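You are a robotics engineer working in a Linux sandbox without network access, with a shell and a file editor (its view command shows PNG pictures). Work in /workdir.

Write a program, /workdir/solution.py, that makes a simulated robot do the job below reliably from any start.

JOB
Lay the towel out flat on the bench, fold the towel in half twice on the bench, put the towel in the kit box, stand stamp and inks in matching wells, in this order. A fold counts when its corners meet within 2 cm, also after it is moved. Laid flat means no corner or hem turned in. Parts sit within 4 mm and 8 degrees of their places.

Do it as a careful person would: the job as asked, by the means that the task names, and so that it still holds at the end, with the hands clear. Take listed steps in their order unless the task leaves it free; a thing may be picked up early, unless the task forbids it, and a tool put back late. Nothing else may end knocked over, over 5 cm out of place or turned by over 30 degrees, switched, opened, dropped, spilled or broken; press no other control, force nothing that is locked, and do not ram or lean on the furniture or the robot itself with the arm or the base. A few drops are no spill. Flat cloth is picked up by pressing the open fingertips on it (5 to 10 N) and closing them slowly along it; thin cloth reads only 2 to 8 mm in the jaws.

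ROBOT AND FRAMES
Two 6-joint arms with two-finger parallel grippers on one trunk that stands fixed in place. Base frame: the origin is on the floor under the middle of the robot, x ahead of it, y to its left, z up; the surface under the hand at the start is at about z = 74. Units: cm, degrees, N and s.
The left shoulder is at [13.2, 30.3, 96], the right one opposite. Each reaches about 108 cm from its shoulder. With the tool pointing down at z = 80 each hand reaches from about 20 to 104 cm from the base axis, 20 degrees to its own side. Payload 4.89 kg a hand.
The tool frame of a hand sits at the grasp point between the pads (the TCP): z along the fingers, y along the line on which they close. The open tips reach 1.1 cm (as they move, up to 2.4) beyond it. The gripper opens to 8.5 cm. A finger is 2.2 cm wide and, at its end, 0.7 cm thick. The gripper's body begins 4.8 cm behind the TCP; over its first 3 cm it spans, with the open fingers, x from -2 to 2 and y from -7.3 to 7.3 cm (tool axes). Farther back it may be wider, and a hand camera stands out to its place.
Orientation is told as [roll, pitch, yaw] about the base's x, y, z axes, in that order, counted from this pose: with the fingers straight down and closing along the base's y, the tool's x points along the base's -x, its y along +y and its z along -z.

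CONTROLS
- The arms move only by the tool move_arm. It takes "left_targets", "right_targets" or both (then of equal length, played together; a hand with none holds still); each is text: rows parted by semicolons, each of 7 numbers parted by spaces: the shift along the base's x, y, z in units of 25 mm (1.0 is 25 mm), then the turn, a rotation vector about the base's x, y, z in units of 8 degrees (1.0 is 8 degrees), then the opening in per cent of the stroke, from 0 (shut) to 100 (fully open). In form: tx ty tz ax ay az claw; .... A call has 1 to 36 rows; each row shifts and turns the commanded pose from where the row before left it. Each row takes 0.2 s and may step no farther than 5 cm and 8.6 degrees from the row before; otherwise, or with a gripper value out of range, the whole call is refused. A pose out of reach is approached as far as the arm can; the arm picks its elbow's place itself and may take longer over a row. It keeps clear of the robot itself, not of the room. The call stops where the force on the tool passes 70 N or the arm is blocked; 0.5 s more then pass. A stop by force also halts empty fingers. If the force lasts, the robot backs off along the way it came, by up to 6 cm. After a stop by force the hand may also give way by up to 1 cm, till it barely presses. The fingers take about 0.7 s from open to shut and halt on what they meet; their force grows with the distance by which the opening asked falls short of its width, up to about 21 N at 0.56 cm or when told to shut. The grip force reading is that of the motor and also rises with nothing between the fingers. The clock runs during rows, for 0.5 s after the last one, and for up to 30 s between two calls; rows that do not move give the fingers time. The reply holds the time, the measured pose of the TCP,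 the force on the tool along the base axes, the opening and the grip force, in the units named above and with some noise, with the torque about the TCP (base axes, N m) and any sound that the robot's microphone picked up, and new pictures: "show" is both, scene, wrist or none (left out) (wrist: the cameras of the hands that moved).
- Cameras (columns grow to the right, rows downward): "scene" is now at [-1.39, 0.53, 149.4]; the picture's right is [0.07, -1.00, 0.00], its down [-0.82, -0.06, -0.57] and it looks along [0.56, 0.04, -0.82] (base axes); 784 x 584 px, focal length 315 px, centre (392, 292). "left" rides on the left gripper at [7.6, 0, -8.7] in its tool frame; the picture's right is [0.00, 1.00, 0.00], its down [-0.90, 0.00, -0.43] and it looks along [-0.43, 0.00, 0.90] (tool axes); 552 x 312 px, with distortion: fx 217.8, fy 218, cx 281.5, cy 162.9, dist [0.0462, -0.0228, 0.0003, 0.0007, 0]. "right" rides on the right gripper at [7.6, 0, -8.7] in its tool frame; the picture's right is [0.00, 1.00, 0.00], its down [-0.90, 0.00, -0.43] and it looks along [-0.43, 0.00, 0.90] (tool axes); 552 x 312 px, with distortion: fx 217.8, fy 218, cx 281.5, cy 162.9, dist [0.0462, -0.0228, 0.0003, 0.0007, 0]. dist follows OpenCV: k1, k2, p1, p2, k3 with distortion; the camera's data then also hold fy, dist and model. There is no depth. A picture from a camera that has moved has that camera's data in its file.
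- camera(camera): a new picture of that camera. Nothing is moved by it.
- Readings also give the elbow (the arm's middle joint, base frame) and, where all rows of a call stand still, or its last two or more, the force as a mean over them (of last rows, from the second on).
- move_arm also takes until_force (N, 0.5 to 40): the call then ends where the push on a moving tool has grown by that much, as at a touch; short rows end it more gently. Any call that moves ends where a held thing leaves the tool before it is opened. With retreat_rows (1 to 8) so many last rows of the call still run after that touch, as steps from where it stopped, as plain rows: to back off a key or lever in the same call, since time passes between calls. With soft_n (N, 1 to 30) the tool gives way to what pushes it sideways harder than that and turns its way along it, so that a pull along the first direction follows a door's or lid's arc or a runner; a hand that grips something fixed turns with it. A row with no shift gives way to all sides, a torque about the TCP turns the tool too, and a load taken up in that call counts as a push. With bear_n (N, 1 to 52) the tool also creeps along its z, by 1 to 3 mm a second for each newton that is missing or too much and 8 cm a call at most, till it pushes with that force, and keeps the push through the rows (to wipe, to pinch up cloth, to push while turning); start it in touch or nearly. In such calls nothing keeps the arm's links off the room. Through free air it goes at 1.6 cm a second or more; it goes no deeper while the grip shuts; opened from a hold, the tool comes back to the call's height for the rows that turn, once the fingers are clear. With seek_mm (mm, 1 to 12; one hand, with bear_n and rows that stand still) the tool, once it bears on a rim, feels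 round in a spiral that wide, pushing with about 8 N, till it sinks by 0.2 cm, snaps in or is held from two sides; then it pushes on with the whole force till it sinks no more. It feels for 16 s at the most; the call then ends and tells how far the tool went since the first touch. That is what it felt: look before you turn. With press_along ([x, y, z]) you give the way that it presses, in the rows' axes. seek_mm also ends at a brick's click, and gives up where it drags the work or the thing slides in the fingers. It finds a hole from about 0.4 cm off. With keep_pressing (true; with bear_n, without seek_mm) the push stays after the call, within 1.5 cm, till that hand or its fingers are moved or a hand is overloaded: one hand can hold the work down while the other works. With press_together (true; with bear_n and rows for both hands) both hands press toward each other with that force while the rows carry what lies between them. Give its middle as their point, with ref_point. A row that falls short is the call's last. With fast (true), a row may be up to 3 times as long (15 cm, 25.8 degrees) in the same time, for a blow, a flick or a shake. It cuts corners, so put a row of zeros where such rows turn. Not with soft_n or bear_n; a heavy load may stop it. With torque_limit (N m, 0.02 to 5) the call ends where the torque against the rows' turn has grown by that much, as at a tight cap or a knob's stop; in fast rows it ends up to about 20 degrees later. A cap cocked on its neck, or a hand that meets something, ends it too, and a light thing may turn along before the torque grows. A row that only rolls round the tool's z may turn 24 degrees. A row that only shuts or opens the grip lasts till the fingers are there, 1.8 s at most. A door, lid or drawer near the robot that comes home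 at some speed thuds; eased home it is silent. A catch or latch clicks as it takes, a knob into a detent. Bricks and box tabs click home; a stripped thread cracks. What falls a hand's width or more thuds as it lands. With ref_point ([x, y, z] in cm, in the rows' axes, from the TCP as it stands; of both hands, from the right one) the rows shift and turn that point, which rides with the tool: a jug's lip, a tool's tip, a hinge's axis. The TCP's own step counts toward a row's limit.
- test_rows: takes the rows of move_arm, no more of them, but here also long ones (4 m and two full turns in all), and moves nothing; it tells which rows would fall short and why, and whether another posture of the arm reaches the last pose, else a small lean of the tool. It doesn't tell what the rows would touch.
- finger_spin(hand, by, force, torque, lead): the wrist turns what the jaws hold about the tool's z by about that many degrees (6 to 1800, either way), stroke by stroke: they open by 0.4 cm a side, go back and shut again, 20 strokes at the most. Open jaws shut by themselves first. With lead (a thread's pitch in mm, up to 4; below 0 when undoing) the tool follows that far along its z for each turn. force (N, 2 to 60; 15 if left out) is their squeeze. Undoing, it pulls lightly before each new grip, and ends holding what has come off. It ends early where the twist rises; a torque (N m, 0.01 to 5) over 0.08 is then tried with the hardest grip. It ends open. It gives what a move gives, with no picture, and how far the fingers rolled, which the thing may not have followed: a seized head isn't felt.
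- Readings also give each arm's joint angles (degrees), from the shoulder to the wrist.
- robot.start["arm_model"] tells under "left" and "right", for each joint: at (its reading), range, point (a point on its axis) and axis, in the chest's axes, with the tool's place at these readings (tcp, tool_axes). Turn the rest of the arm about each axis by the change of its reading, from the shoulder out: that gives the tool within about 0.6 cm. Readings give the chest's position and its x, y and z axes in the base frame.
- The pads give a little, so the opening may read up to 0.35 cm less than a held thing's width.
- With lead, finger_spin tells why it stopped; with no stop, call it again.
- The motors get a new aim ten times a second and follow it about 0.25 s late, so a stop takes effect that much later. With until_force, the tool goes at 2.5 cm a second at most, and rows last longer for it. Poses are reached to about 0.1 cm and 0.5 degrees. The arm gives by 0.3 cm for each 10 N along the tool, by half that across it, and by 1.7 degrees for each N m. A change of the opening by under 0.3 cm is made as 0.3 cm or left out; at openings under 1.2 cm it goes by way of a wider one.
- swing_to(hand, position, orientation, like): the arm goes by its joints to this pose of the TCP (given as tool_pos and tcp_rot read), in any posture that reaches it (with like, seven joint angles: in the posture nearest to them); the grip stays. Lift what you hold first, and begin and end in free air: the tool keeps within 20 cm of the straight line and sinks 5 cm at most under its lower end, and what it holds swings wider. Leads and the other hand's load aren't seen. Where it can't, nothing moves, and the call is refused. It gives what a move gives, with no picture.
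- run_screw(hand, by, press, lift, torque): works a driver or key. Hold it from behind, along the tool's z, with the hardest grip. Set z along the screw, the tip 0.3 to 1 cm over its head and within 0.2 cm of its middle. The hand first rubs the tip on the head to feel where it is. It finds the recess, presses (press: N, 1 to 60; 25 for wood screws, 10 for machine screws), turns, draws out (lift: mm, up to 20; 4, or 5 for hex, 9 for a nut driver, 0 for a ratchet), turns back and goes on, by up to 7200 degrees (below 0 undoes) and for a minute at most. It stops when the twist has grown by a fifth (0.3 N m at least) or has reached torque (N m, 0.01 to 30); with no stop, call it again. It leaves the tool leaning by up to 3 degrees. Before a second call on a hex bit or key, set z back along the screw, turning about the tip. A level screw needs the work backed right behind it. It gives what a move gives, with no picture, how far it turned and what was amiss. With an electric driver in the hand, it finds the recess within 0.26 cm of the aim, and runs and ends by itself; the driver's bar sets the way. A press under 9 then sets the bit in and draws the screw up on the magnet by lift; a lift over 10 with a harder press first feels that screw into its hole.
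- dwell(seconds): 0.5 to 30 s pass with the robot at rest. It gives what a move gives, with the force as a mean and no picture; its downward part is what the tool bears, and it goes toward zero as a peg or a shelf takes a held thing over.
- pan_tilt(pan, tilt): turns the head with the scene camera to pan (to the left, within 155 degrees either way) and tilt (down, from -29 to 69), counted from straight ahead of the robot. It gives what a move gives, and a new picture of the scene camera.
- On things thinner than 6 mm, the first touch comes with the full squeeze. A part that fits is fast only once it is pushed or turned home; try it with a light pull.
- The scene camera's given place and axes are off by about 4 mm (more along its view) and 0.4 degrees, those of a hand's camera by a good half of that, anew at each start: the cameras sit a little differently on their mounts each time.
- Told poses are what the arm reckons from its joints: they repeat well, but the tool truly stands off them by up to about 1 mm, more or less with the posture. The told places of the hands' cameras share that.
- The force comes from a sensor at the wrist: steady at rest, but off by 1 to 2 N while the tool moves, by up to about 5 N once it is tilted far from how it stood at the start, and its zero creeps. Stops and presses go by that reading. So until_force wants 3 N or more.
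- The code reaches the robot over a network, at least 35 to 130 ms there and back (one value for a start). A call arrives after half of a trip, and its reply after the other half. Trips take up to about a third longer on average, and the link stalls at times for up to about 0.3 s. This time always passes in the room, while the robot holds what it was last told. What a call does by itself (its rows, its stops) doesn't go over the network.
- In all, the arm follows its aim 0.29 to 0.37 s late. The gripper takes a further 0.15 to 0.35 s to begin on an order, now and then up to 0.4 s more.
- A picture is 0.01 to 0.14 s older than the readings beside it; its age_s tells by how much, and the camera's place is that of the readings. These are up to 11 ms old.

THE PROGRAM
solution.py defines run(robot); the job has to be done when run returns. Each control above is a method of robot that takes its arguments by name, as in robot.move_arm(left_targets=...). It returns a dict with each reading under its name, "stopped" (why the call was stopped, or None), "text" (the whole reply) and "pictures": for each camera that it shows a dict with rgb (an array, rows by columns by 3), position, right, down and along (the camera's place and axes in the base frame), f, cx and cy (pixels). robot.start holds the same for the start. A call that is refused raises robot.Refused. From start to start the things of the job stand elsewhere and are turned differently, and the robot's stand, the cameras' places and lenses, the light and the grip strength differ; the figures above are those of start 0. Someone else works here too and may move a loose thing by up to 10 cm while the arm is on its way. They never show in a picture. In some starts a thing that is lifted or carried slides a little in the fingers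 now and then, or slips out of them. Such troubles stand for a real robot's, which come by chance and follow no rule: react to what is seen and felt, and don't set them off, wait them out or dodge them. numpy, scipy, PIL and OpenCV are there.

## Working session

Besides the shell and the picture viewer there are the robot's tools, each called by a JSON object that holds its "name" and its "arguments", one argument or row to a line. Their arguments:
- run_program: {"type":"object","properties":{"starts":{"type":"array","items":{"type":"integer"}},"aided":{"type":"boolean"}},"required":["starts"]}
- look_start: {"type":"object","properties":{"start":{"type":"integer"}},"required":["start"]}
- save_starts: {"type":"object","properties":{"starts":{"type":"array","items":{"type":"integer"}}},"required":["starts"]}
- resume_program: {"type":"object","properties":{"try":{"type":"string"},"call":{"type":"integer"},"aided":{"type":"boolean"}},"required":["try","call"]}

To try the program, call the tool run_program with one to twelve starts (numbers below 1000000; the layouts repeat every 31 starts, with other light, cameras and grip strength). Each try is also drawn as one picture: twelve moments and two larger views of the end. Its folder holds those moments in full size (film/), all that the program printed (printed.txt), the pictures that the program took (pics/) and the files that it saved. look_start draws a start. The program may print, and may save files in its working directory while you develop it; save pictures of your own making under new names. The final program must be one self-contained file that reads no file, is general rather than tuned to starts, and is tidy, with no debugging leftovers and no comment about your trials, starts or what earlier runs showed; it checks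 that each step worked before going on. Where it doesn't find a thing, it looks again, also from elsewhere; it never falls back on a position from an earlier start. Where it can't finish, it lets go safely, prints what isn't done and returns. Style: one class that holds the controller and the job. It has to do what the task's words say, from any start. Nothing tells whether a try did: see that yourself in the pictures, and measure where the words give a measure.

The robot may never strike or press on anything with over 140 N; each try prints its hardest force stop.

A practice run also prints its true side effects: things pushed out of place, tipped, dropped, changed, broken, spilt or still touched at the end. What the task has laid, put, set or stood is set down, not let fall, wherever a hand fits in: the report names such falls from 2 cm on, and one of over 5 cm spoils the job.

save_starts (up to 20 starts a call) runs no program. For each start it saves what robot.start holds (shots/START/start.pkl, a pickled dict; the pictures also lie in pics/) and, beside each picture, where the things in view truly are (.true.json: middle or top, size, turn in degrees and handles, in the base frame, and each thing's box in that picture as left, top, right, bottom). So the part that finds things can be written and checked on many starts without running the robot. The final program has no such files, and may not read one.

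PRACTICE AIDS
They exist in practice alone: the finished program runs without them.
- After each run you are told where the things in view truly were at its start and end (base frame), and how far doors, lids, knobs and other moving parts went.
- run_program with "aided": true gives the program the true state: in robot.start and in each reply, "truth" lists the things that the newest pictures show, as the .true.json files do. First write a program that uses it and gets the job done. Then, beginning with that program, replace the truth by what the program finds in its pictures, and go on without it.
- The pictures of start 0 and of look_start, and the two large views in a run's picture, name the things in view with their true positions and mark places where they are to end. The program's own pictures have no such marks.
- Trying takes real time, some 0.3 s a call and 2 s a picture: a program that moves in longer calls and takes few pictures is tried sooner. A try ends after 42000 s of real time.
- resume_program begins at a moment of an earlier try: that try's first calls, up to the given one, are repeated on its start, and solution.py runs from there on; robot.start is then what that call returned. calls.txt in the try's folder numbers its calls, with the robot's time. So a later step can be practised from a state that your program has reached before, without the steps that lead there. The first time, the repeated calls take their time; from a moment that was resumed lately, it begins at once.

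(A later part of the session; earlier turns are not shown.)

View /workdir/tmp/a.png

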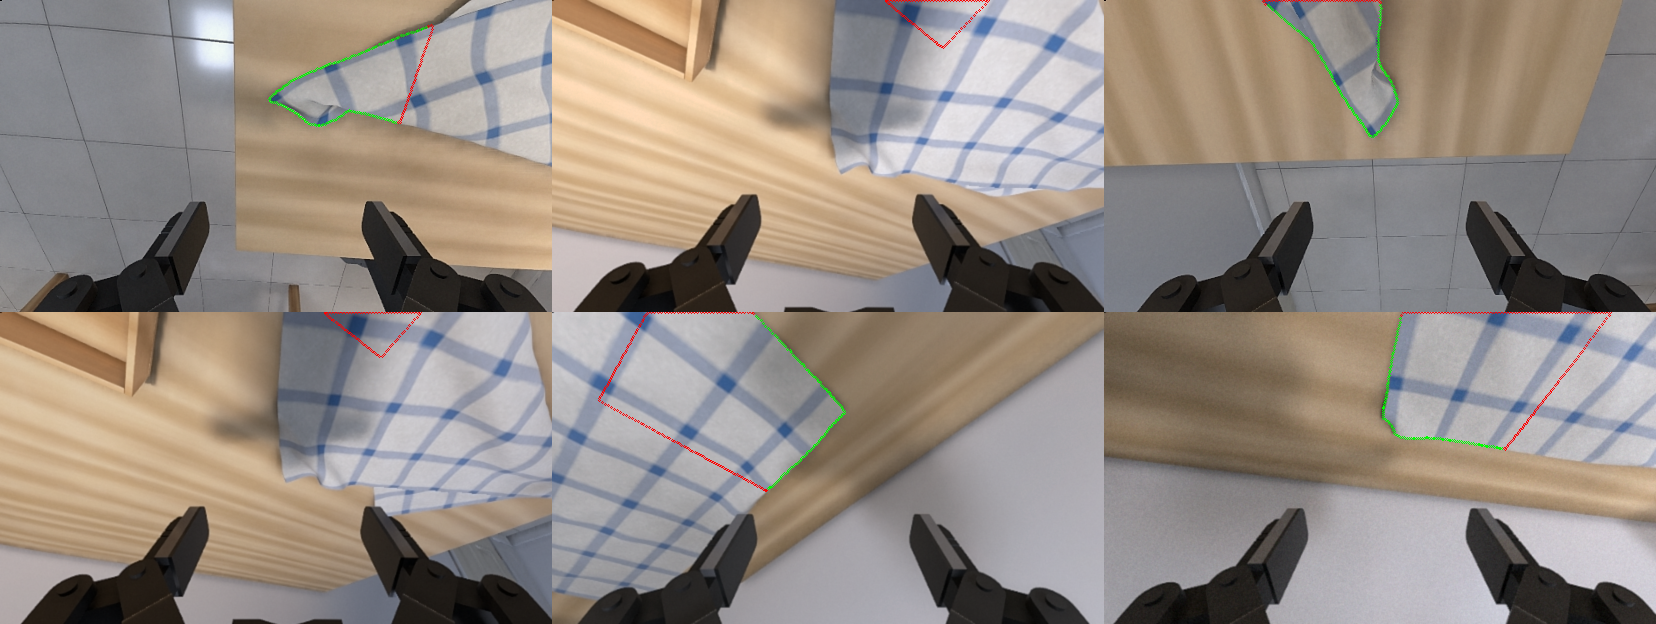

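```bash
cd /workdir && cat > tmp/q.py <<'E'
import sys; sys.path.insert(0,'dev'); from off import *
run='031_start17'
j,p=replay(run,271); j,q=replay(run,273,j)
s=j.silhouette([p,q],j.towel_near,55,0.15); print(j.truth['towel']['own_corners'],[(t.point.round(1),round(t.angle)) for t in j.tips_of(s)])
g=j.best_pair(s)
for h,x in g.items(): print(h,x.pose,x.tip.point,j.viewpoint(h,x.tip.point-x.tip.out,22,[x.pose[3]]))
j,q=replay(run,277,j); print(q.position,q.axes)
E
python3 tmp/q.py; sed -n 100,190p src/30_survey.py
```

```text
[[80.2, 57.2, 75.1], [98.5, 16.5, 76.2], [69.4, 3.0, 76.1], [91.8, 36.7, 74.1]] [(array([69.3,  1. ]), 95), (array([75.7,  2.4]), 158), (array([91. ,  9.9]), 150), (array([98.8, 15.4]), 113), (array([92.5, 38.6]), 142), (array([80.3, 56.8]), 70), (array([78.1, 52.4]), 137)]
left [ 80.4  56.   74.  184.7   0.2  -2. ] [80.3 56.8] [ 76.1  55.4  84.7 184.7   0.    0. ]
right [91.4 11.1 74.  31.7 17.7 13.3] [91.   9.9] [90.1 10.5 85.5 31.7 20.4 12.7]
[80.4  4.5 92.7] [[-0.5  0.9  0. ]
 [ 0.6  0.3  0.8]
 [ 0.7  0.4 -0.6]]
        if (abs(np.linalg.norm(slope) - WELL_PITCH) > 0.3
                or any(self.gap(first + rank * slope, ring) > 0.4 for rank, ring in rings.items())):
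            return None
        along = -self.unit(slope)
        across = self.leftward(along)
        middle = first + 1.5 * slope
        wells = {ink: middle + (1.5 - rank) * WELL_PITCH * along for rank, ink in enumerate(INKS)}
        wells["stamp"] = wells["red"] + STAMP_PITCH * along
        centre = wells["yellow"] + 0.2 * along + 10.9 * across
        return SimpleNamespace(along=along, across=across, wells=wells, centre=centre,
                               bay=centre + 3.3 * across)

    def views_over(self, near):
        """Pictures of the bench round a point, by the right hand from one place after another."""
        for aside, distance, yaw in (((0, 0), 40, 90), ((0, -10), 50, 90), ((-6, 4), 46, 45),
                                     ((6, 10), 54, 90)):
            self.travel({"right": self.viewpoint("right", near + aside, distance, [yaw])})
            yield self.picture("right")

    def find_kit(self, near):
        """Place the box and the pots; the stamp is first looked for amid the pots."""
        for picture in self.views_over(near):
            self.box = self.box or self.box_in(picture, near)
            grid = self.grid_around(near, 32, 0.1, TRAY_Z + POT_HEIGHT)
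            for ink in INKS:
                cap = self.round_things(picture, grid, ink, CAP_RADIUS, False)
                if cap is not None:
                    self.parts.setdefault(ink, cap)
            if self.box and len(self.parts) == len(INKS):
                self.parts["stamp"] = np.median(list(self.parts.values()), axis=0)
                return
        raise RuntimeError("the kit box or a pot was not found")

    def find_box(self):
        near = self.box.wells["yellow"]
        for picture in self.views_over(near):
            box = self.box_in(picture, near)
            if box:
                self.box = box
                return
        raise RuntimeError("the kit box was not found")

    def depth_in_box(self, points):
        axes = np.column_stack([self.box.along, self.box.across])
        return BOX_HALF - np.abs((points[..., :2] - self.box.centre) @ axes).max(axis=-1)

    def mark_obstacles(self):
        """Add to the map how far each cell is from the box, the tray and other things."""
        points = self.bench.grid.points[..., :2]
        taken = self.bench.clutter | (self.depth_in_box(points) > 0)
        pots = np.array(list(self.parts.values()))
        axes = np.linalg.svd(pots - pots.mean(axis=0))[2].T
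        taken |= ((points @ axes > (pots @ axes).min(axis=0) - [2.8, 3.5])
                  & (points @ axes < (pots @ axes).max(axis=0) + [2.8, 3.5])).all(axis=2)
        self.bench.clear = self.bench.grid.cell * (ndimage.distance_transform_edt(~taken)
                                                   - ndimage.distance_transform_edt(taken))

    def clearance(self, points):
        return self.read(self.bench.grid, self.bench.clear, points)

    def on_bench(self, points):
        return self.read(self.bench.grid, self.bench.inside, points)

    def choose_site(self):
        """The free part of the bench where both hands get at the spread towel best."""
        centres = self.bench.grid.points[::2, ::2, :2].reshape(-1, 2)
        centres = centres[np.minimum(self.clearance(centres), self.on_bench(centres)) > 16]
        if not len(centres):
            raise RuntimeError("there is no room to spread the towel")
        best = None
        for angle in range(-45, 46, 5):
            ahead, left = self.toward(angle), self.toward(angle + 90)
            outline = centres[:, None] + RIM * [TOWEL_LONG, TOWEL_SHORT] @ [left, ahead]
            margins = [self.clearance(outline).min(axis=1) - 1.5,
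                       self.on_bench(outline).min(axis=1) - 3.5]
            for hand in HANDS:
                side = centres + SIDE[hand] * (TOWEL_LONG / 2 - 1) * left
                near, far = (side + way * (TOWEL_SHORT / 2 - 1) * ahead for way in (-1, 1))
                x, y = (near - self.arms[hand].base[:2]).T
                margins += [self.clearance(near) - 4.0, 31 + 29 * SIDE[hand] * np.arctan2(y, x)]
                margins += [0.6 * (103.0 - np.linalg.norm(corner - self.arms[hand].base[:2], axis=1))
                            for corner in (near, far)]
            score = -np.exp(-0.6 * np.array(margins)).sum(axis=0) - 1e-4 * abs(angle)
            if best is None or score.max() > best.score:
                best = SimpleNamespace(score=score.max(), centre=centres[score.argmax()],
                                       ahead=ahead, left=left, angle=float(angle))
        return best

    def on_site(self, ahead, left):
        return self.site.centre + ahead * self.site.ahead + left * self.site.left
```

```bash
cd /workdir && cat > dev/f1.py <<'E'
# fold 1: per hand: width, depth of the corner in the jaws, fingertip inset (ahead, aside), top corner minus bottom corner (outward) at release and at the end
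import sys,glob,re; sys.path.insert(0,'dev'); from off import *
j=job(0); f=lambda v:' '.join('%5.1f'%x for x in v); A=[]
for run in sorted((r for a in sys.argv[1:] for r in glob.glob('runs/'+a+'*'))):
    R={r[0]:r for r in recs(run)}; L=open(run+'/log.txt').read()
    for m in re.finditer(r'(\d+) t\d+ r\d+ \S*fold_lengthwise/release/set_jaws.*?GAP f1.rel (\d+).*?GAP f2.see (\d+)',L,re.S):
        n,rel,end=map(int,m.groups()); pin=int(re.findall(r'GAP f1.pin (\d+)',L[:m.start()])[-1]); K0,K1,K2=(np.array(R[i][3]['towel']['own_corners']) for i in(pin,rel,end))
        for h in HANDS:
            j.state.update(R[pin][2]); p0=j.pose(h); t=np.linalg.norm(K0-p0[:3],axis=1).argmin(); b=3-t
            j.state.update(R[n-1][2]); p=j.pose(h); aside=j.unit((K0[b]-K0[b^1])[:2]); ahead=j.leftward(aside)*SIDE[h]; M=np.array([[*ahead,0],[*aside,0],[0,0,1]])
            row=[10*j.width(h),-(K0[t]-p0[:3])@j.fingers_of(p0),np.hypot(*p0[4:6]),-p[4:6]@j.unit(ahead+aside),*(M@(p[:3]-K0[b]))[:2],*M@(K1[t]-K1[b]),*M@(K2[t]-K2[b])]; A.append(row)
            print(run[5:].replace('start','').ljust(7),h[0],f(row[:4]),'|',f(row[4:6]),'|',f(row[6:9]),'|',f(row[9:]))
print('median   ',f(np.median(A,axis=0)))
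E
python3 dev/f1.py 031
```

```text
031_1   l   1.9   0.0   2.1  35.3 |  -2.3  -1.4 |  -1.7  -1.1   1.1 |  -1.0  -0.4   1.1
031_1   r   1.9   0.4   1.9  34.9 |  -1.8  -1.7 |  -0.8  -0.8   0.9 |  -0.4  -0.1   0.8
031_11  l   2.7   0.5   1.9  34.9 |  -2.2  -2.3 |  -1.3  -1.4   1.1 |  -0.4  -0.3   0.8
031_11  r   1.9   0.4  10.2  10.0 |  -1.7  -2.0 |  -0.7  -1.6   1.1 |  -0.8  -0.1   0.6
031_11  l   1.9   0.6   2.0  34.9 |  -2.6  -1.1 |  -2.4   0.3   1.0 |  -0.4  -0.1   0.5
031_11  r   1.9  -0.2   2.1  10.2 |  -2.5  -1.2 |  -1.3  -0.4   1.0 |  -0.5   0.1   0.3
031_16  l   1.6   0.4  36.1  35.0 |  -0.2  -2.7 |  -0.1   0.1   2.3 |   1.1   1.7   1.5
031_16  r   1.6   1.1  36.3  10.2 |  -2.1  -2.3 |  -0.3  -0.8   1.2 |  -0.4  -0.6   1.1
031_16  l   1.6   1.7  30.1  34.9 |  -2.0  -2.6 |  -5.9  -0.7   1.2 |  -5.7  -1.1   1.1
031_16  r   1.9  -0.4  34.0  10.3 |  -1.6  -2.6 |  -6.6  -0.4  -0.4 |  -6.9   0.8  -0.4
031_2   l   2.0   0.6  14.4  35.3 |  -3.2  -1.9 |  -3.5  -0.1   1.0 |  -2.9   0.6   0.6
031_2   r   1.6   1.1  10.1  35.1 |  -2.1  -2.4 |  -1.0  -0.7   0.7 |  -0.9  -0.3   0.6
031_2   l   2.4   0.2  32.1  35.0 |  -1.3  -2.3 |  -1.7  -0.6   0.5 |  -1.1   0.2   0.5
031_2   r   2.0   0.1  16.3  35.0 |  -0.7  -2.5 |  -0.7  -1.8   2.0 |   0.0  -0.7   1.2
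031_22  l   2.8   0.8  27.8   0.0 |  -0.7  -2.3 |  -0.8  -0.6   0.3 |  -0.4  -0.0   0.0
031_22  r   1.7   0.1  40.2  35.4 |  -1.0  -2.8 |  -1.1  -1.7   0.4 |  -0.2   0.2   0.2
031_22  l   1.7   0.8  34.1  20.2 |  -0.6  -2.5 |   0.1  -1.1   0.6 |   0.8  -0.7   0.6
031_22  r   2.5   0.6  38.0  34.9 |  -0.7  -2.5 |  -0.9  -1.2   1.0 |  -0.5   0.1   0.8
031_5   l   1.5   0.8   2.1  34.9 |  -1.4  -1.7 |   0.5  -0.6   0.9 |   1.0  -0.9   0.7
031_5   r   2.0   0.6  10.3  34.9 |  -1.8  -1.3 |  -3.0   0.0   0.1 |  -2.6   0.4  -0.3
031_8   l   1.7  -0.0   9.9  35.0 |  -2.0  -2.4 |  -1.1  -1.0   1.7 |  -0.5  -0.5   1.1
031_8   r   1.7   1.6   1.9  20.0 |  -2.6  -1.7 |  -1.5  -0.3  -0.4 |  -1.2  -0.1  -0.3
median      1.9   0.5  12.3  34.9  -1.8  -2.3  -1.1  -0.7   1.0  -0.5  -0.1   0.6
```

```bash
cd /workdir && cp -r src tmp/src_031 && cat > tmp/e.py <<'E'
import sys; sys.path.insert(0,'dev'); from ed import *
H='50_towel_hold.py'; F='60_fold.py'
sub('00_head.py','LAYER = 0.175                   # thickness of the cloth','LAYER = 0.1                     # thickness of the cloth under a fingertip')
sub('10_arm.py','''        floor = np.where(self.depth_in_box(points) > -1, TRAY_Z + BOX_DEPTH,
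                         np.where(self.clearance(points) < 1, TRAY_Z + STAMP_HEIGHT, BENCH_Z))
''','''        floor = np.select([self.depth_in_bay(points) > 1, self.depth_in_box(points) > -1,
                           self.clearance(points) < 1],
                          [TRAY_Z, TRAY_Z + BOX_DEPTH, TRAY_Z + STAMP_HEIGHT], BENCH_Z)
''')
sub('30_survey.py','''    def mark_obstacles(self):''','''    def depth_in_bay(self, points):
        axes = np.column_stack([self.box.along, self.box.across])
        return (BAY_HALVES - np.abs((points[..., :2] - self.box.bay) @ axes)).min(axis=-1)

    def mark_obstacles(self):''')
sub(H,'self.gap(other.point, tip.point) < 3.5 and other.out @ tip.out > 0.5]','self.gap(other.point, tip.point) < 4.0 and other.out @ tip.out > 0.2]')
method(H,'pinch','''
    def pinch(self, grips, thickness=0.0):
        """Press the open fingertips on the cloth and shut them, the inner one staying in place."""
        self.touch_down({hand: grip.pose for hand, grip in grips.items()},
                        {hand: grip.bite + 0.8 for hand, grip in grips.items()})
        force, rows = (10, 10) if thickness else (8, 7)
        self.stroke({hand: grip.out for hand, grip in grips.items()}, 0.0, force, (4, rows, 3),
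                    thickness)
        self.lift(grips, 3.0 if thickness else 1.5, step=1.0)
''')
sub(H,'np.degrees(step / (opening + 0.7)), 16.0)','np.degrees(step / (opening + 0.7)), 16 * abs(step))')
method(H,'stance','''
    def stance(self, hand, middle, out, opening, roll=0.0):
        """The most upright stance that leaves the wrist free to turn both ways; or None."""
        now = self.pose(hand)[3]
        poses = [pose for pose in self.stances(hand, middle, out, roll, opening)
                 if abs(self.posture(hand, pose).twist) < 125]
        return min(poses, key=lambda pose: np.hypot(*pose[4:6]) + abs(pose[3] - now) / 30,
                   default=None)
''')
method(H,'lay_flat','''
    def lay_flat(self):
        """Work on the towel until its outline is the whole rectangle, and give that outline."""
        steps, areas, laid = [], [], []
        for _ in range(45):
            try:
                shape = self.find_towel()
                sides, corners = self.misfit(shape, TOWEL_SHORT, TOWEL_LONG)
                ready, ironed = sides < 9 and self.in_reach(shape), steps[-2:].count("iron")
                astray = self.site.centre - shape.centre
                if ready and max(sides, corners) < 0.9 + 0.2 * ironed:
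                    return shape
                if sides < 9 and not ready and np.hypot(*astray) > 1.5 and steps[-1:] != ["slide"]:
                    steps.append("slide")
                    self.slide(shape, astray)
                elif sides < 2.5 - ironed and corners < 4.5 and ironed < 2:
                    strokes = ("aside", "ahead") if steps[-1:] == ["iron"] else ("out",)
                    steps.append("iron")
                    for pair in self.corners_of(shape).values():
                        self.iron({hand: tip for hand, tip in pair.items()
                                   if tip.missing > 0.55 or sides > 0.9}, strokes)
                else:
                    steps.append("hang")
                    areas.append(shape.area)
                    stuck = len(areas) > 3 and max(areas[-3:]) < 1.03 * max(areas[:-3])
                    grips = None if stuck else self.best_pair(shape, laid)
                    if grips:
                        laid = self.spread(grips)
                    else:
                        areas, laid = [], []
                        self.draw_out(shape)
            except RuntimeError:
                self.put_down()
        raise RuntimeError("the towel would not lie flat")
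''')
method(H,'draw_out','''
    def draw_out(self, shape):
        """Take the likeliest corner in the left hand and trail the towel out from it."""
        def cost(grip):
            return (grip.tip.angle / 30 + 0.3 * grip.cost + 2 * self.misses_at(grip.tip)
                    - self.gap(grip.tip.point, shape.centre) / 8)

        grips = [grip for tip in self.tips_of(shape) if self.clearance(tip.point) > 1.5
                 for grip in self.grips_on("left", tip, BITES[0])]
        if grips:
            self.take({"left": min(grips, key=cost)})
            self.trail()
        else:
            self.fetch(shape)

    def fetch(self, shape):
        """Take the towel by its middle and set it down where its corners can be got at."""
        grips = [self.edge_grip(hand, shape.centre + 3 * out, out, 6.0, 0.0)
                 for hand in HANDS for out in self.toward(np.arange(0, 180, 30)).T]
        grip = min(filter(None, grips), key=lambda grip: np.hypot(*grip.pose[4:6]), default=None)
        if grip is None:
            raise RuntimeError("the towel is out of reach")
        self.pinch({grip.hand: grip})
        self.lift([grip.hand], 45, step=3.0)
        self.put_down()
''')
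sub(H,'''            self.make_way(hands[0], paths[hands[0]])
''','''            self.towel_near = above[:2]
            self.make_way(hands[0], paths[hands[0]])
''')
method(H,'trail','''
    def trail(self):
        """Let the towel hang from the left hand, then lay it in a line toward the right one."""
        def merit(line):
            spans = {hand: np.linalg.norm(line - arm.base[:2], axis=1)
                     for hand, arm in self.arms.items()}
            room = np.minimum(self.clearance(line), self.on_bench(line) + 1) - TRAIL_WIDTHS
            return 0.25 * self.gap(line[0], line[-1]) + min(
                2, room.min(), 90 - spans["left"][0], 95 - spans["left"][-1], 95 - spans["right"][-1])

        heads = [self.on_site(ahead, left) for ahead in (-9, -4, 1, 6) for left in (-29, -25, -21)]
        ways = [length * self.toward(self.site.angle + turn)
                for turn in (90, 80, 100, 70, 110, 60, 50) for length in (57, 52, 46)]
        tail, *_, head = max((np.linspace(head + way, head, len(TRAIL_WIDTHS))
                              for way in ways for head in heads), key=merit)
        start = self.pose("left")
        yaw = start[3] + np.clip(self.wrap(self.heading(head - tail) + 90 - start[3], 180), -60, 60)
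        yaw = np.clip(yaw, -130, 110)
        high = BENCH_Z + TOWEL_DIAGONAL + 8
        rise = [self.shifted(start, z=high), self.at(tail, high, yaw), self.at(tail, high - 8, yaw)]
        self.make_way("left", rise + [self.at(head, BENCH_Z + 1.5, yaw)])
        self.carry({"left": rise}, step=4.0, ease=6)
        self.carry({"left": [self.at(head, BENCH_Z + 1.5, yaw)]}, step=3.0, ease=5)
        self.release({"left": self.unit(head - tail)})
        self.towel_near = self.site.centre
''')
sub('00_head.py','FOLDING_ARC =','TRAIL_WIDTHS = (7, 10, 13, 14, 14, 12, 10, 8, 6)    # room beside a trailed towel, tail to head\nFOLDING_ARC =')
method(H,'best_pair','''
    def best_pair(self, shape, laid):
        """Grips on the two most promising tips, and rather not on those that were just laid."""
        options, wide_open = [], shape.area > 0.65 * TOWEL_LONG * TOWEL_SHORT
        for ends in combinations([tip for tip in self.tips_of(shape) if tip.angle < 147], 2):
            first, second = (tip.point for tip in ends)
            again = laid and all(min(self.gap(tip.point, p) for p in laid) < 6 for tip in ends)
            if (self.gap(first, second) > TOWEL_SHORT + 3
                    or wide_open and abs((first - second) @ self.site.left) > TOWEL_SHORT - 2):
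                nearness = (shape.centre - (first + second) / 2) @ self.site.ahead
                doubt = self.doubt(shape, *ends) + wide_open * nearness / 20 + 1.5 * bool(again)
                options.append((doubt, ends))
        best, least = None, 4.5
        for doubt, ends in sorted(options, key=lambda option: option[0]):
            for left, right in permutations(ends):
                if doubt > least or self.unit(left.point - right.point) @ self.site.left < -0.2:
                    continue
                grips = self.plan_pair({"left": left, "right": right})
                if grips:
                    cost = doubt + 0.1 * sum(grip.cost for grip in grips.values())
                    if cost < least:
                        best, least = grips, cost
        return best
''')
sub(H,'''        """Hang the towel from two corners, pull it taut, and lay it on the site toward the robot."""''','''        """Hang the towel from two corners, pull it taut, and lay it on the site toward the robot.

        Gives the places where the corners were laid.
        """''')
sub(H,'''            return self.trail()
        drop''','''            self.trail()
            return []
        drop''')
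sub(H,'abreast(near + drop + 3, drop + 3, span)','abreast(near + drop + 3, drop + 2.5, span)')
sub(H,'''            halfway = self.shifted((self.pose(hand) + last) / 2, -1.5 * self.site.ahead)
            paths[hand] = [halfway, self.shifted(last, 2.5 * self.site.ahead, BENCH_Z + 2.5), last]
        self.carry(paths, step=2.5, ease=3)
        self.release(outs)
''','''            paths[hand] = [self.shifted(last + part * (self.pose(hand) - last), -lead * self.site.ahead)
                           for part, lead in ((0.88, 3.5), (0.5, 3.0))]
            paths[hand] += [self.shifted(last, 2.5 * self.site.ahead, BENCH_Z + 2.5), last]
        self.carry(paths, step=2.5, ease=3)
        self.release(outs)
        self.towel_near = self.site.centre
        return [path[-1] for path in paths.values()]
''')
method(F,'mirrored','')
sub(F,'''        left, right = (self.mirrored(shape, grips[hand].anchor, [1, 0, 3, 2]) for hand in HANDS)
''','''        left, right = (goals[hand].point - 1.3 * goals[hand].ahead for hand in HANDS)
''')
sub(H,'''                                          anchor=middle - (bite + 0.8) / 2 * out,
''','')
sub(F,'self.iron(goals, ("out", "aside"))','self.iron(goals, ("out",))')
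sub(F,'''        self.lift([grip.hand], -2.0, step=0.4, ease=1, until_force=3.5)
        self.stroke({grip.hand: grip.out}, grip.bite + 0.8, 4, (0, 8, 5), grip.thickness)
''','''        self.lift([grip.hand], -3.5, step=0.4, ease=1, until_force=3.5)
        self.stroke({grip.hand: grip.out}, 7.0, 4, (0, 8, 5))
''')
sub(F,'goal = self.mirrored(shape, grip.anchor, [3, 2, 1, 0]) + 0.6 * stack.ahead','goal = ends[OTHER[end]] + (bite - 1.2) * out + 0.4 * stack.ahead')
sub(F,'(4.5, 5.2, 4.1)','(4.8, 5.4, 4.4)'); sub(F,'self.take_edge(plan.grip, 0.5)','self.take_edge(plan.grip, 0.235)')
sub(F,'self.release({hand: -out})','self.release({hand: -out}, draw=5.5)')
sub(F,'''bite, layers * LAYER)
                 for hand, layers in product(HANDS, (4, 6))]''','''bite, 4 * LAYER)
                 for hand in HANDS]''')
sub(F,'self.take_edge(plan.grip, 0.2)','self.take_edge(plan.grip, 0.14)')
sub(F,'bites = [2.0, 2.4, 2.8]','bites = CREASE_BITES')
sub('00_head.py','FOLDING_BITES = (2.7, 3.2, 2.9, 3.8)\n','FOLDING_BITES = (2.7, 3.2, 2.9, 3.8)\nCREASE_BITES = (1.6, 2.2, 2.8)\n')
sub(F,'''        axes = np.column_stack([self.box.along, self.box.across])
        if (abs((shape.outline - self.box.bay) @ axes) > BAY_HALVES + 0.5).any():''','''        if self.depth_in_bay(shape.outline).min() < -1.0:''')
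E
python3 tmp/e.py && cat > dev/x.py <<'E'
def after(name,tag,look=False):
    f=getattr(Dev,name)
    def wrapper(self,*a,**k):
        if self.phase and name=='release':
            for h in a[0]: self.call('camera',camera=h)
            gaps(self,self.phase+'.hold'); log('>> w',*[(h[0],self.width(h),0) for h in a[0]])
        r=f(self,*a,**k)
        if self.phase:
            if look:
                for h in a[0]: self.call('camera',camera=h)
            gaps(self,self.phase+'.'+tag)
            if name=='find_towel':
                b=self.box_round(r); log('>> BOX',self.n,b.sides,b.missing,round(b.stray,1))
            if name=='pinch': log('>> w',*[(h[0],self.width(h),float(g.bite),round(np.hypot(*g.pose[4:6]))) for h,g in a[0].items()])
        return r
    setattr(Dev,name,wrapper)
Dev.phase=''
after('release','rel',True); after('find_towel','see'); after('pinch','pin',True)
def _iron(self,corners,strokes,*a):
    KitJob.iron(self,corners,strokes,*a)
    if self.phase:
        self.travel({h:self.viewpoint(h,c.point-3*c.out,24,[self.pose(h)[3]]) for h,c in corners.items()},over=BENCH_Z+8,opening=STROKE)
        for h in corners: self.call('camera',camera=h)
        gaps(self,self.phase+'.iron')
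    log('>> iron done',self.n)
Dev.iron=_iron
@guarded
def run(j):
    global CREASE_BITES
    j.survey(); log('>> @site',j.site.centre,j.site.angle)
    odd=int(j.robot.start['pictures']['scene']['rgb'].sum())%2
    for k in range(3):
        CREASE_BITES=[(1.6,2.2,2.8),(4.5,5.2,3.8)][(k+odd)%2]
        j.phase=''; shape=j.lay_flat(); log('>> FLAT',j.n,round(j.state['time']))
        try:
            j.phase='f1'; j.fold_lengthwise(shape)
            j.phase='f2'; h=j.fold_crosswise(3)
            j.phase='bx'; j.box_towel(h,3); log('>> BOXED',j.n,round(j.state['time']))
        except RuntimeError as e:
            log('>> ERR',j.n,str(e)[:100]); j.phase=''; j.put_down()
        if j.state['time']>850: break
class Late(Exception): pass
_ft=Dev.find_towel
def _limited(self,*a):
    if not self.phase and self.state['time']>1050: raise Late()
    return _ft(self,*a)
Dev.find_towel=_limited
E
dev/build.sh dev/harness.py dev/x.py && python3 dev/lint.py | tail -8; cat > tmp/q.py <<'E'
import sys; sys.path.insert(0,'dev'); from off import *
for s in LAY:
    j=job(s); P=[]
    j.carry=lambda p,**k:P.append(p['left'][-1]); j.make_way=j.release=lambda *a:0
    j.trail(); G=[]; j.pinch=G.append; j.lift=j.put_down=lambda *a,**k:0
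    j.fetch(SimpleNamespace(centre=j.box.bay)); g=list(G[0].values())[0]
    print(s,j.site.centre,j.site.angle,P[0][:2],P[1][:2],round(j.gap(*P)),j.leaned('left',P[0]+[0,0,8,0,0,0])[4:],g.hand,g.pose)
run='031_start11'
for n in (68,86,114):
    j,p=replay(run,n); s=j.silhouette([p],j.towel_near,55,0.15); g=j.best_pair(s,[j.on_site(-16,22),j.on_site(-16,-22)]); print(n,s.area/16.27,g and [x.tip.point for x in g.values()])
E
python3 tmp/q.py; python3 tmp/p.py | tail -22 | cut -c1-200
```

```text
unused survey
unused lay_flat
unused fold_lengthwise
unused fold_crosswise
unused box_towel
unused least_squares
unused KitJob
1702 lines; 35 long
0 [83.  5.] 0.0 [83.9 36.1] [ 74. -20.] 57 [34.3 -2.6] left [ 44.2  23.8  74.  -90.    0.   -0. ]
1 [66. 20.] 0.0 [93.6 42.7] [57. -1.] 57 [48.4  0.4] left [ 59.2 -21.2  74.  -90.    0.   -0. ]
2 [83.  1.] 0.0 [74. 37.] [ 74. -20.] 57 [21.7 -1.6] left [44.2 18.8 74.  90.   0.  -0. ]
3 [66. 29.] 0.0 [93.6 51.7] [57.  8.] 57 [49.2  5.4] left [ 59.2 -11.2  74.  -90.    0.   -0. ]
4 [70. 34.] 0.0 [94.4 52.8] [61. 13.] 52 [50.6  6.2] left [64.2 -6.2 74.  90.   0.  -0. ]
5 [79. 15.] 0.0 [93.  33.8] [70. -6.] 46 [47.8 -4.5] right [ 74.2 -26.2  74.  -90.   -0.    0. ]
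6 [70. 25.] 0.0 [94.4 43.8] [61.  4.] 52 [49.9  1. ] left [ 64.2 -16.2  74.  -90.    0.   -0. ]
7 [66. 25.] 0.0 [93.6 47.7] [57.  4.] 57 [48.6  3.1] left [ 54.2 -16.2  74.  -90.    0.   -0. ]
8 [81. -2.] 5.0 [88.6 31.4] [ 73.9 -23.7] 57 [41.3 -5.3] left [ 44.2 -16.2  74.  -90.    0.   -0. ]
9 [75. 20.] 0.0 [89.  38.8] [66. -1.] 46 [41.4 -1.6] left [ 69.2 -21.2  74.  -90.    0.   -0. ]
11 [78.  6.] 0.0 [69. 34.] [ 69. -23.] 57 [16. -2.] left [ 39.2  -1.2  74.  -90.    0.   -0. ]
12 [79.  1.] 0.0 [70. 33.] [ 70. -24.] 57 [17.2 -2.4] left [ 39.2  18.8  74.  -90.    0.   -0. ]
15 [79. 25.] 0.0 [93.  43.8] [70.  4.] 46 [47.4  1. ] left [ 74.2 -16.2  74.   90.    0.   -0. ]
16 [87.  6.] -5.0 [91.  40.9] [ 76.2 -14.1] 57 [44.3 -0.6] left [ 49.2  28.8  74.  -90.    0.   -0. ]
17 [84. 28.] -5.0 [92.6 49.6] [73.2  7.9] 46 [47.2  4.1] left [ 79.2 -11.2  74.   90.    0.   -0. ]
18 [87.  4.] 0.0 [87.9 39.1] [ 78. -17.] 57 [39.7 -1.4] left [ 49.2  23.8  74.  -90.    0.   -0. ]
22 [78. 52.] -30.0 [86.2 84.2] [57.7 34.8] 57 [47.6 25.1] left [ 54.2  18.8  74.  -90.    0.   -0. ]
25 [65. 10.] 0.0 [92.6 32.7] [ 56. -11.] 57 [47.3 -5.1] left [ 59.2 -31.2  74.  -90.    0.   -0. ]
26 [79. 24.] -20.0 [84.6 50.8] [74.7 -5.3] 57 [35.6  4. ] left [ 49.2 -11.2  74.  -90.    0.   -0. ]
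29 [70. -5.] 0.0 [84.  13.8] [ 61. -26.] 46 [ 38.7 -14. ] right [ 64.2 -46.2  74.   90.    0.   -0. ]
68 70.75952673632452 [array([94.6, 21.3]), array([ 85.1, -13.1])]
86 70.44837123540258 [array([93.3, 18.8]), array([ 81.5, -20.3])]
114 71.1259987707437 [array([93.2, 22.4]), array([ 83.8, -13.4])]
0 4 l [74,-17,74,0,0,2] [0,-35] | ready [34,0] r [6,0] [5,0] | l 13 f0 l0 [76,20,-135]; 0.2
1 3 l [57,-2,74,0,0,2] [0,-35] | ready [34,0] r [6,0] [15,0] | r 13 f0 l0 [90,-7,-158]; 0.2
2 4 r [75,23,74,0,14,-2] [0,35] | ready [34,0] r [6,0] [15,0] | l 13 f0 l0 [76,4,135]; 0.3
3 3 l [57,7,74,0,0,2] [0,-35] | ready [34,0] l [6,0] [15,0] | r 13 f8 l0 [90,3,-158]; 0.5
4 2 l [61,12,74,0,0,2] [0,-35] | ready [34,0] l [6,0] [15,0] | l 13 f8 l15 [89,20,-135]; 1.2
5 3 l [70,-7,74,0,0,2] [0,-35] | ready [34,0] r [6,0] [15,0] | r 13 f8 l15 [101,-6,-158]; 0.9
6 3 l [61,3,74,0,0,2] [0,-35] | ready [34,0] r [6,0] [15,0] | r 13 f8 l0 [92,4,-158]; 0.4
7 3 l [57,3,74,0,0,2] [0,-35] | ready [34,0] l [6,0] [15,0] | r 13 f4 l0 [79,10,-135]; 0.6
8 4 r [71,19,74,5,0,-2] [-3,35] | ready [34,0] l [6,0] [15,0] | r 13 f0 l0 [76,-15,116]; 0.5
9 3 l [66,-2,74,0,0,2] [0,-35] | ready [34,0] r [6,0] [15,0] | r 13 f4 l15 [94,5,-158]; 0.8
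11 4 l [69,-16,74,0,0,2] [0,-35] | ready [34,0] l [6,0] [15,0] | l 13 f0 l0 [71,8,-135]; 0.3
12 4 l [70,-21,74,0,0,2] [0,-35] | ready [34,0] r [6,0] [5,0] | l 13 f0 l0 [72,16,-135]; 0.2
15 2 l [70,3,74,0,0,2] [0,-35] | ready [34,0] r [6,0] [15,0] | r 13 f4 l27 [98,10,-135]; 1.2
16 3 l [77,-15,74,-5,0,2] [-3,-35] | ready [34,0] l [6,0] [-5,0] | l 13 f0 l0 [81,24,-138]; 0.2
17 2 l [74,7,74,-5,0,2] [-3,-35] | no hand reaches behind the box0.2
18 4 l [79,-18,74,0,12,2] [0,-35] | ready [34,0] r [6,0] [15,0] | l 13 f0 l0 [81,20,-135]; 0.2
22 2 l [60,37,74,-30,1,2] [-11,-27] | ready [34,0] l [6,0] [15,0] | l 13 f0 l0 [82,43,-150]; 0.2
25 4 l [56,-12,74,0,0,2] [0,-35] | ready [34,0] r [6,0] [15,0] | r 13 f0 l0 [90,-17,-158]; 0.2
26 2 l [63,6,74,-20,1,2] [-12,-33] | ready [34,0] l [6,0] [15,0] | l 13 f4 l0 [79,13,-145]; 0.4
29 4 l [61,-27,74,0,0,2] [0,-35] | ready [34,0] r [6,0] [15,0] | r 13 f0 l0 [95,-32,-158]; 0.3
```

```bash
cd /workdir && python3 - <<'E'
import sys; sys.path.insert(0,'dev'); from ed import *
sub('60_fold.py','(7.5, 8.5, 6.5)','(7.5, 8.5, 6.5, 5.0, 3.5)')
E
dev/build.sh dev/harness.py dev/x.py; python3 tmp/p.py | grep '^17'
```

```text
17 2 l [74,7,74,-5,0,2] [-3,-35] | no hand reaches behind the box0.3
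```

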